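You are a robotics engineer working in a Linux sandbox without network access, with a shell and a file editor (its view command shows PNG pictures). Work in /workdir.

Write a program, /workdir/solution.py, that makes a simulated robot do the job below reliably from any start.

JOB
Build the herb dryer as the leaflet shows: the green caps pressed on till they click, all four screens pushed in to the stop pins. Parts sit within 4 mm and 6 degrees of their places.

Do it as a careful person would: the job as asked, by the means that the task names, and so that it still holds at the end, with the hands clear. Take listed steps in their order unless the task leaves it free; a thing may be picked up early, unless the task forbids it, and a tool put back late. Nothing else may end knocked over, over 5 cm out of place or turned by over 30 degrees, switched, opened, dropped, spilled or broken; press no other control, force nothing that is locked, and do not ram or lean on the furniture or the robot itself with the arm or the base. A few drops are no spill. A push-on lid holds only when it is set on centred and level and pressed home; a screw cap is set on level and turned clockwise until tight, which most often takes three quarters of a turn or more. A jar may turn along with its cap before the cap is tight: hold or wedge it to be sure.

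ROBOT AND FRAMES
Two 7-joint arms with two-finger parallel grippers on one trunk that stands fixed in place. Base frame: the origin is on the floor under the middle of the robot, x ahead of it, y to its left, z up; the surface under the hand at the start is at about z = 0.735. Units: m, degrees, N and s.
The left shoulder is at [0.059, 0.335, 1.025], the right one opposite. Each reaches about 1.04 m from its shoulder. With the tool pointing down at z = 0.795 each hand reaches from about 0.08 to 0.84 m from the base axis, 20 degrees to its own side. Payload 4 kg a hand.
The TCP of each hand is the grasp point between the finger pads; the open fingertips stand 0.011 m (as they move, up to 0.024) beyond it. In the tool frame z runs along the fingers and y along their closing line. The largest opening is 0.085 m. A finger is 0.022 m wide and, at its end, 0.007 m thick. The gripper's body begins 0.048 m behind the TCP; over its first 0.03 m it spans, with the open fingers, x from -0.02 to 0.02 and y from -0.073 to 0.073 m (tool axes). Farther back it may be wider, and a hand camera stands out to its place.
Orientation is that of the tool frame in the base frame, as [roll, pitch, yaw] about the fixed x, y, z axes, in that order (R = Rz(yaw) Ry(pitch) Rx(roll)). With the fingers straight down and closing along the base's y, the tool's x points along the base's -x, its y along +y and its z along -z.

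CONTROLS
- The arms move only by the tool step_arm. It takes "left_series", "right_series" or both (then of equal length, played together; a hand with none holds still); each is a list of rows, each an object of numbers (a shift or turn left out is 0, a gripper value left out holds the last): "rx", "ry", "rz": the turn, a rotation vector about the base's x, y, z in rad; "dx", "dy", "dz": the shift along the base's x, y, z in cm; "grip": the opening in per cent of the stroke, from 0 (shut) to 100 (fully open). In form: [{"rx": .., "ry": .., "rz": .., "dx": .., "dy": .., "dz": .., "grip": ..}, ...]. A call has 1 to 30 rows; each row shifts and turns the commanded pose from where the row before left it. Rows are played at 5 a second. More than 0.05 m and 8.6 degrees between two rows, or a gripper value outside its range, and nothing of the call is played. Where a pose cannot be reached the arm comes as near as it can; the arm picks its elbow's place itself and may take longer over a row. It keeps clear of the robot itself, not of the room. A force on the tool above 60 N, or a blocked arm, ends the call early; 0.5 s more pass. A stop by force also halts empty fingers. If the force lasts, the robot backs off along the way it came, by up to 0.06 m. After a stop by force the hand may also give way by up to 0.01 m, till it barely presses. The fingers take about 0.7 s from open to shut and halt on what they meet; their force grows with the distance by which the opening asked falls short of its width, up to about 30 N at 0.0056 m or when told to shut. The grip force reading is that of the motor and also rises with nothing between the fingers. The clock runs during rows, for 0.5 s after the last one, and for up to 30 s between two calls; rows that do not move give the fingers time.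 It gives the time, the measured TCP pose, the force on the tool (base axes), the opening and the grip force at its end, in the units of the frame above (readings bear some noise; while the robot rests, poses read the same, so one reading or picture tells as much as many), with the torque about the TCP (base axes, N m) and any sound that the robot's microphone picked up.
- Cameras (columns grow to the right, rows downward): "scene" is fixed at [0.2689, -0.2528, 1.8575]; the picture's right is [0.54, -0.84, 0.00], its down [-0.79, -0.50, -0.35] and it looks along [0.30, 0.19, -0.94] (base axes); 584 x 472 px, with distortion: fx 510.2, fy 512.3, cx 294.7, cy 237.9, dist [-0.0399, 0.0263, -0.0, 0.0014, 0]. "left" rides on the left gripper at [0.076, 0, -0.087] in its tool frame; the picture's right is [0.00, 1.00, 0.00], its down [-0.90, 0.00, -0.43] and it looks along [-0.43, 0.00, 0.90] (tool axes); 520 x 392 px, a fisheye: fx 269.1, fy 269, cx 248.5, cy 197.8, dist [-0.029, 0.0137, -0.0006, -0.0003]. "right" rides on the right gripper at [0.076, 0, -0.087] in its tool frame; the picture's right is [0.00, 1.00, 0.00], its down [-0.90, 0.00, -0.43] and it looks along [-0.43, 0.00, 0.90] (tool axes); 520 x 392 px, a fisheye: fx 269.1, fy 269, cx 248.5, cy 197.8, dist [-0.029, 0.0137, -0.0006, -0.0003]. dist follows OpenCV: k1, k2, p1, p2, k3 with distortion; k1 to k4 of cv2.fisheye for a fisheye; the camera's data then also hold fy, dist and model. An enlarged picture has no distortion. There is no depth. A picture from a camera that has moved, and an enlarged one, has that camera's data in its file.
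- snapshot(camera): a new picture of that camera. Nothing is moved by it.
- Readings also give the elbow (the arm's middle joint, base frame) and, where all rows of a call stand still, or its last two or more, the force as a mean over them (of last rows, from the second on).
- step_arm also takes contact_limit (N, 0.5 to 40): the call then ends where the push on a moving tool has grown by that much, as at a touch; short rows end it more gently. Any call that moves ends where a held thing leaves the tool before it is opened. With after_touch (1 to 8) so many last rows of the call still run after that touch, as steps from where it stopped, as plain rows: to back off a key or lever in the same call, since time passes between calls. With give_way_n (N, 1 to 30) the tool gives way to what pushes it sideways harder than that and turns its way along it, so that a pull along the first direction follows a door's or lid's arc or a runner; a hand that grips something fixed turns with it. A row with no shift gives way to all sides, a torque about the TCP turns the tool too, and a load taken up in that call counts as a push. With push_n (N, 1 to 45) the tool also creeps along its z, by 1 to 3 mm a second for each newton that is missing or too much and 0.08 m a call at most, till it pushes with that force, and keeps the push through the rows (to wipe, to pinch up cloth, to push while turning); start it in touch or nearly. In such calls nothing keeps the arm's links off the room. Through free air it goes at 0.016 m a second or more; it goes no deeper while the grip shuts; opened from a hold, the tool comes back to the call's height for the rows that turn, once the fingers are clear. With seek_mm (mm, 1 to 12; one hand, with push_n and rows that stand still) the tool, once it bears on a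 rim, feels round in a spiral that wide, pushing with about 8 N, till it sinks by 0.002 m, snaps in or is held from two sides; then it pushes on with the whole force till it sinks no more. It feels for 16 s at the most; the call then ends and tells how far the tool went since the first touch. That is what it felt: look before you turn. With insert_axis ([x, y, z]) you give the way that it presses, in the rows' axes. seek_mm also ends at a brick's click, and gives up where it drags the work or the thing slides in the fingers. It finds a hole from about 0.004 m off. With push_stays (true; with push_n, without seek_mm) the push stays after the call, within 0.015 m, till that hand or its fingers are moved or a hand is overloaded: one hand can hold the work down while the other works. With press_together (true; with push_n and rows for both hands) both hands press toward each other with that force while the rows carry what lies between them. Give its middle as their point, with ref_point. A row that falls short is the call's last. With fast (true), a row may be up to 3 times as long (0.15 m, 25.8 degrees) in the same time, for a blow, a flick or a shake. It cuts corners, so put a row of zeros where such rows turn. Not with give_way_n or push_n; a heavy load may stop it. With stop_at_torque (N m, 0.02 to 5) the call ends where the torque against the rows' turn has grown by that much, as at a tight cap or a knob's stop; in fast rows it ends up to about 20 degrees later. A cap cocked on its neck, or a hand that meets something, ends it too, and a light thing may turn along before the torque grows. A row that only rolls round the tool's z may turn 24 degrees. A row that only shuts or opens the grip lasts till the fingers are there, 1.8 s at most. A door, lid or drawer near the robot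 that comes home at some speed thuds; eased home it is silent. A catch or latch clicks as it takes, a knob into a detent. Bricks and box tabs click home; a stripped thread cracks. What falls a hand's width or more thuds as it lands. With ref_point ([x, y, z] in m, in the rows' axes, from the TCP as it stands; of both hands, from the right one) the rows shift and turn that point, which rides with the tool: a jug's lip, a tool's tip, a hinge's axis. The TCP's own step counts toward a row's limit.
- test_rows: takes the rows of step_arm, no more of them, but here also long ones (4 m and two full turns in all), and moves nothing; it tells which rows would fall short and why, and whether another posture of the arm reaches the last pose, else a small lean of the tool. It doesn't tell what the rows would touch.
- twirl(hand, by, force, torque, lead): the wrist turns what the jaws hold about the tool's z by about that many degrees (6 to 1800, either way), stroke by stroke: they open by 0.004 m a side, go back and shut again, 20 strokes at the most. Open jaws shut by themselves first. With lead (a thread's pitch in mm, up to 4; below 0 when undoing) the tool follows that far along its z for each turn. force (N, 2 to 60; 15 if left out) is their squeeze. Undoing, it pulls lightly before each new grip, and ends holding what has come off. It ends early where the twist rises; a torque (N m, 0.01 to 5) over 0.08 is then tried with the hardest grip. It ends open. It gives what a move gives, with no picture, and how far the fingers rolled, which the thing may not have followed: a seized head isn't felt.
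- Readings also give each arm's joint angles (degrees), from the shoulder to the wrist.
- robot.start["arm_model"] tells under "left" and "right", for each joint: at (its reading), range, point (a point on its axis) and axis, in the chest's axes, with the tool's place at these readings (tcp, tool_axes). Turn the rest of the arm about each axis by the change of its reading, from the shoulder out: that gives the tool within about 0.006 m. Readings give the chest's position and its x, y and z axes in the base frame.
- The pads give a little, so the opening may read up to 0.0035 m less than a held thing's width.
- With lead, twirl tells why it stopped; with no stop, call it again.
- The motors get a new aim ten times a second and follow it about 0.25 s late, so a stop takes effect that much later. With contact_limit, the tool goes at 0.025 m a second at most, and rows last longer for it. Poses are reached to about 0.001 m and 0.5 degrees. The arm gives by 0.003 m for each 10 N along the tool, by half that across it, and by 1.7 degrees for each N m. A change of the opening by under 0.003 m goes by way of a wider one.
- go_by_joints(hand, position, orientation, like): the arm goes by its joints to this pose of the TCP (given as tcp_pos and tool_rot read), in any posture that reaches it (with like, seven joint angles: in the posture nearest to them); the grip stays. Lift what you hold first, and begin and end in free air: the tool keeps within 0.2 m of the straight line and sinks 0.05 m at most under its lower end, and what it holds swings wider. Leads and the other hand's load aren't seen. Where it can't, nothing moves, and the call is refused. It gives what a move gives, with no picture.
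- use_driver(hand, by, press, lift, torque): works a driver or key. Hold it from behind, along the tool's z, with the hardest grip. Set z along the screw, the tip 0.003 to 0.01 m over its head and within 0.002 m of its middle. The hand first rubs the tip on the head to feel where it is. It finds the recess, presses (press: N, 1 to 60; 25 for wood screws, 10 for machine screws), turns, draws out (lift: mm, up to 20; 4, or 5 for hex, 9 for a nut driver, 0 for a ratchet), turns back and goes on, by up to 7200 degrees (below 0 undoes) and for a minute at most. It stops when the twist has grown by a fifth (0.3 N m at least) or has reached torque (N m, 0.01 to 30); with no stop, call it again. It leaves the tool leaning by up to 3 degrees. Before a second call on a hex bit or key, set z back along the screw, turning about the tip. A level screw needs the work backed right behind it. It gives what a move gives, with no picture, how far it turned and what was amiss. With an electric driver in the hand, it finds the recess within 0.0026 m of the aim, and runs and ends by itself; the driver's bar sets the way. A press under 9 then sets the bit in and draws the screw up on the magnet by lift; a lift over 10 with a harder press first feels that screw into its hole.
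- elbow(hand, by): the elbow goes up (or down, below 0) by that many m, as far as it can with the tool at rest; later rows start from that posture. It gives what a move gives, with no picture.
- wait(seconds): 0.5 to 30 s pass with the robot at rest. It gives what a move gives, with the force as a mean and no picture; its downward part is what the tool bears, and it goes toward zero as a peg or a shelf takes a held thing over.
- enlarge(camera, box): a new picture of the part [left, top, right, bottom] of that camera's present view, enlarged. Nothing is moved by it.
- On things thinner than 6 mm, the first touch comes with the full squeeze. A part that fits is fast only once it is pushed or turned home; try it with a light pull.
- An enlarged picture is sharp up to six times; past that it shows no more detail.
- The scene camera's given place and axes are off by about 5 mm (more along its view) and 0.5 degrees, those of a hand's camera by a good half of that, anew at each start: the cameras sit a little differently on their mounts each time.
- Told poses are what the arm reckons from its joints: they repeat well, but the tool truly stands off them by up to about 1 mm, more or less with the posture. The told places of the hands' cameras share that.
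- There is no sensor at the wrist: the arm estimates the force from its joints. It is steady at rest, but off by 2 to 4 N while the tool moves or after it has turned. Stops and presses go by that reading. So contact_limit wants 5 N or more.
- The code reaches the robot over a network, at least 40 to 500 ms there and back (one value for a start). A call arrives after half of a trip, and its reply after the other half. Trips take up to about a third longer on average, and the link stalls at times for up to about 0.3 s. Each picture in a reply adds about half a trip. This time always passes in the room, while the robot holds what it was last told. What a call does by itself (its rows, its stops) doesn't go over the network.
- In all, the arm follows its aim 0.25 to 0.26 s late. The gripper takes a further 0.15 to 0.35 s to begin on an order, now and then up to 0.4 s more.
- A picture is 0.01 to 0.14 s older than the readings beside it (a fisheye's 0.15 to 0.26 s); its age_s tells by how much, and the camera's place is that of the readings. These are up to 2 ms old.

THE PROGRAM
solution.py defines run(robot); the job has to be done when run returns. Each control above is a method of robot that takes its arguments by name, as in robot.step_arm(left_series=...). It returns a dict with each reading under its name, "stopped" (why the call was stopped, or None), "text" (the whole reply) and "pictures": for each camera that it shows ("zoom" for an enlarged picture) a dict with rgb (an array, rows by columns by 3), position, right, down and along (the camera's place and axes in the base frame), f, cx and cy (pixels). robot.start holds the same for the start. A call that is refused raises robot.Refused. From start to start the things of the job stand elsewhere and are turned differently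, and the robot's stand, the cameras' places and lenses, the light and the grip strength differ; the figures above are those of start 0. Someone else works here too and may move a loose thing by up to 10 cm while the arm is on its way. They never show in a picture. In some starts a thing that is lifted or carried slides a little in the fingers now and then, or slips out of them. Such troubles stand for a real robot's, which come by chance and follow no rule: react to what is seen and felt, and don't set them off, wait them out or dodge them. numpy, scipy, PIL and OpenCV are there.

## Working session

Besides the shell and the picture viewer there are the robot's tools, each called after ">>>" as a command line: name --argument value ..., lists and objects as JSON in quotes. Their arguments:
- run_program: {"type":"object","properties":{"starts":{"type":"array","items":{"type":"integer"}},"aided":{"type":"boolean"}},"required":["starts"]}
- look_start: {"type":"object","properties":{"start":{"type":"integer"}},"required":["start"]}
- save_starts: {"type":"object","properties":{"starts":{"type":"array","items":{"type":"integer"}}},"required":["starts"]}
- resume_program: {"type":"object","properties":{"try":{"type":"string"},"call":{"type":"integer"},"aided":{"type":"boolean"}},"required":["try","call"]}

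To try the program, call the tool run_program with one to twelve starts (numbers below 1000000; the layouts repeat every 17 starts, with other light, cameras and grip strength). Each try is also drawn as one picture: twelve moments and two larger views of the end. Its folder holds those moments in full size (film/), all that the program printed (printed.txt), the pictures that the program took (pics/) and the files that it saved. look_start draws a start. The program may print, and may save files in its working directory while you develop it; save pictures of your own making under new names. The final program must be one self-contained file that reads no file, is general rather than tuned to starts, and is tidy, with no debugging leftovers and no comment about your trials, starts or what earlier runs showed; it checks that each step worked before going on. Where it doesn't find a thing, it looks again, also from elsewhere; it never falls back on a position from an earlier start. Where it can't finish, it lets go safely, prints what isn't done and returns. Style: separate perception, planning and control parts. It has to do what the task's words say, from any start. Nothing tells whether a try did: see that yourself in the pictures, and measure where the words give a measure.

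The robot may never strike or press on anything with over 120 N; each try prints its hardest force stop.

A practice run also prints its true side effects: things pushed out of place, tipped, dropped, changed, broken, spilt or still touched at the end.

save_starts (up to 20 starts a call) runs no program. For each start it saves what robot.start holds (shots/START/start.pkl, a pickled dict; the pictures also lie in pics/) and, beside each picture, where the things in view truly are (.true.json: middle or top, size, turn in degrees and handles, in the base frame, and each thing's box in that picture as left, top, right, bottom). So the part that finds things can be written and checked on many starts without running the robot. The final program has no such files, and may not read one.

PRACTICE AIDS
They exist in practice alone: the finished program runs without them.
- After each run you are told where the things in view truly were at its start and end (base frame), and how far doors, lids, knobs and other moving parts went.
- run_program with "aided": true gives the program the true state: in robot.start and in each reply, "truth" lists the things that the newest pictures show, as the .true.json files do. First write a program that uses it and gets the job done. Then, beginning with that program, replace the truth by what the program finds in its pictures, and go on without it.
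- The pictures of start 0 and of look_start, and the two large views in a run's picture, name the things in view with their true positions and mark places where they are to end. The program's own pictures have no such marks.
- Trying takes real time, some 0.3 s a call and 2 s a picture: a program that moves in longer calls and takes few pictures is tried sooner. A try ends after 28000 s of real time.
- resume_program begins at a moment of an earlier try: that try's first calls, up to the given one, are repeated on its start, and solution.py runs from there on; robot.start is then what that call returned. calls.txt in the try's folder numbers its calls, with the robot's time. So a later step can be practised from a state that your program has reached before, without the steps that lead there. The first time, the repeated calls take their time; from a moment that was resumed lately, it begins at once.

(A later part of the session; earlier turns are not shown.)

View /workdir/runs/029_start97/film.png

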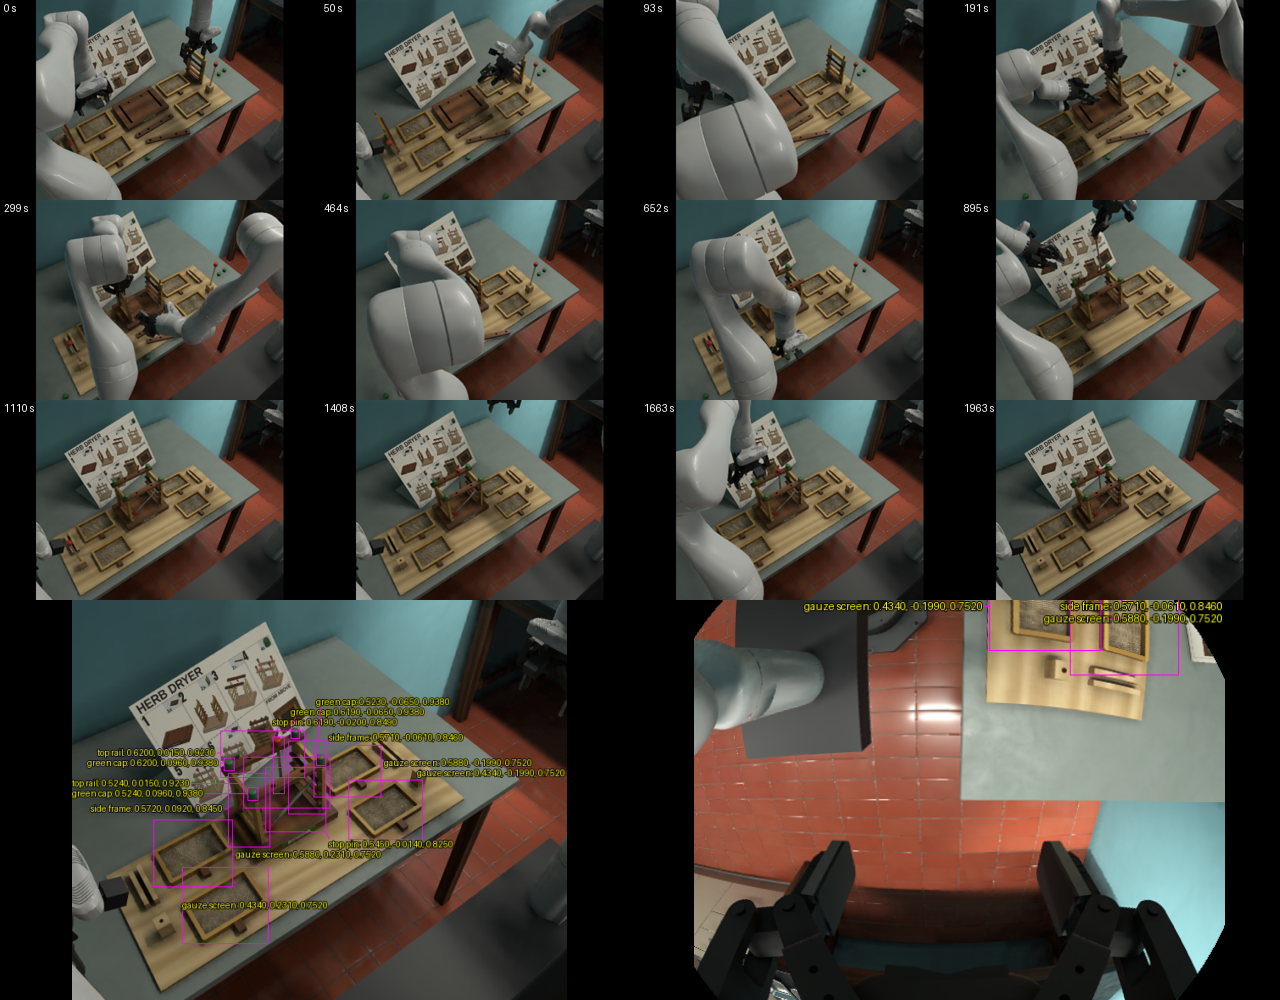

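View /workdir/runs/029_start98/film.png

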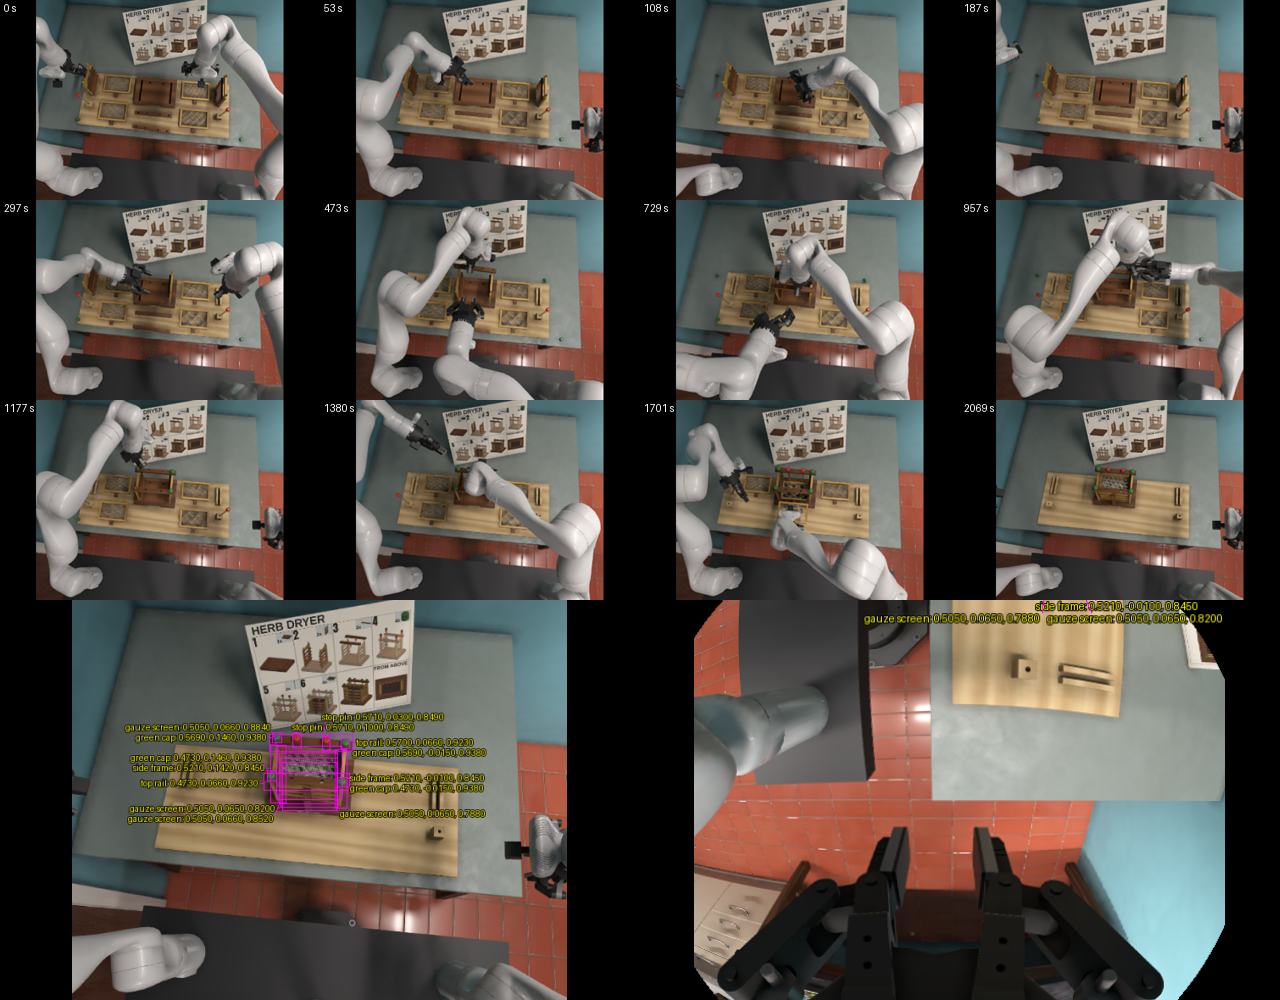

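```bash
cd /workdir && for s in 87 88 89 90 91 92 93 94 95 96 97 98; do echo "== $s"; uniq -c runs/029_start$s/printed.txt; done; python -m py_compile solution.py && echo compiles
```

```text
== 87
      1 left cap of the front rail: the green cap left the fingers
      1 The herb dryer is built.
== 88
      1 right cap of the rear rail: the green cap is not where it was
      1 The herb dryer is built.
== 89
      1 right cap of the rear rail: the green cap is not where it was
      1 The herb dryer is built.
== 90
      1 screen 3: the fingers did not close on the screen
      1 The herb dryer is built.
== 91
      1 The herb dryer is built.
== 92
      1 right cap of the rear rail: the green cap left the fingers
      1 The herb dryer is built.
== 93
      1 The herb dryer is built.
== 94
      1 The herb dryer is built.
== 95
      1 The herb dryer is built.
== 96
      1 The herb dryer is built.
== 97
      1 right stop pin: the stop pin left the fingers
      2 right stop pin: the stop pin is not where it was
      7 left stop pin: no stop pin that fits is in sight
      1 Stopped because the left stop pin could not be fitted. Not done: left stop pin, screen 1, screen 2, screen 3, screen 4.
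== 98
      1 front rail: the top rail left the fingers
      1 The herb dryer is built.
compiles
```

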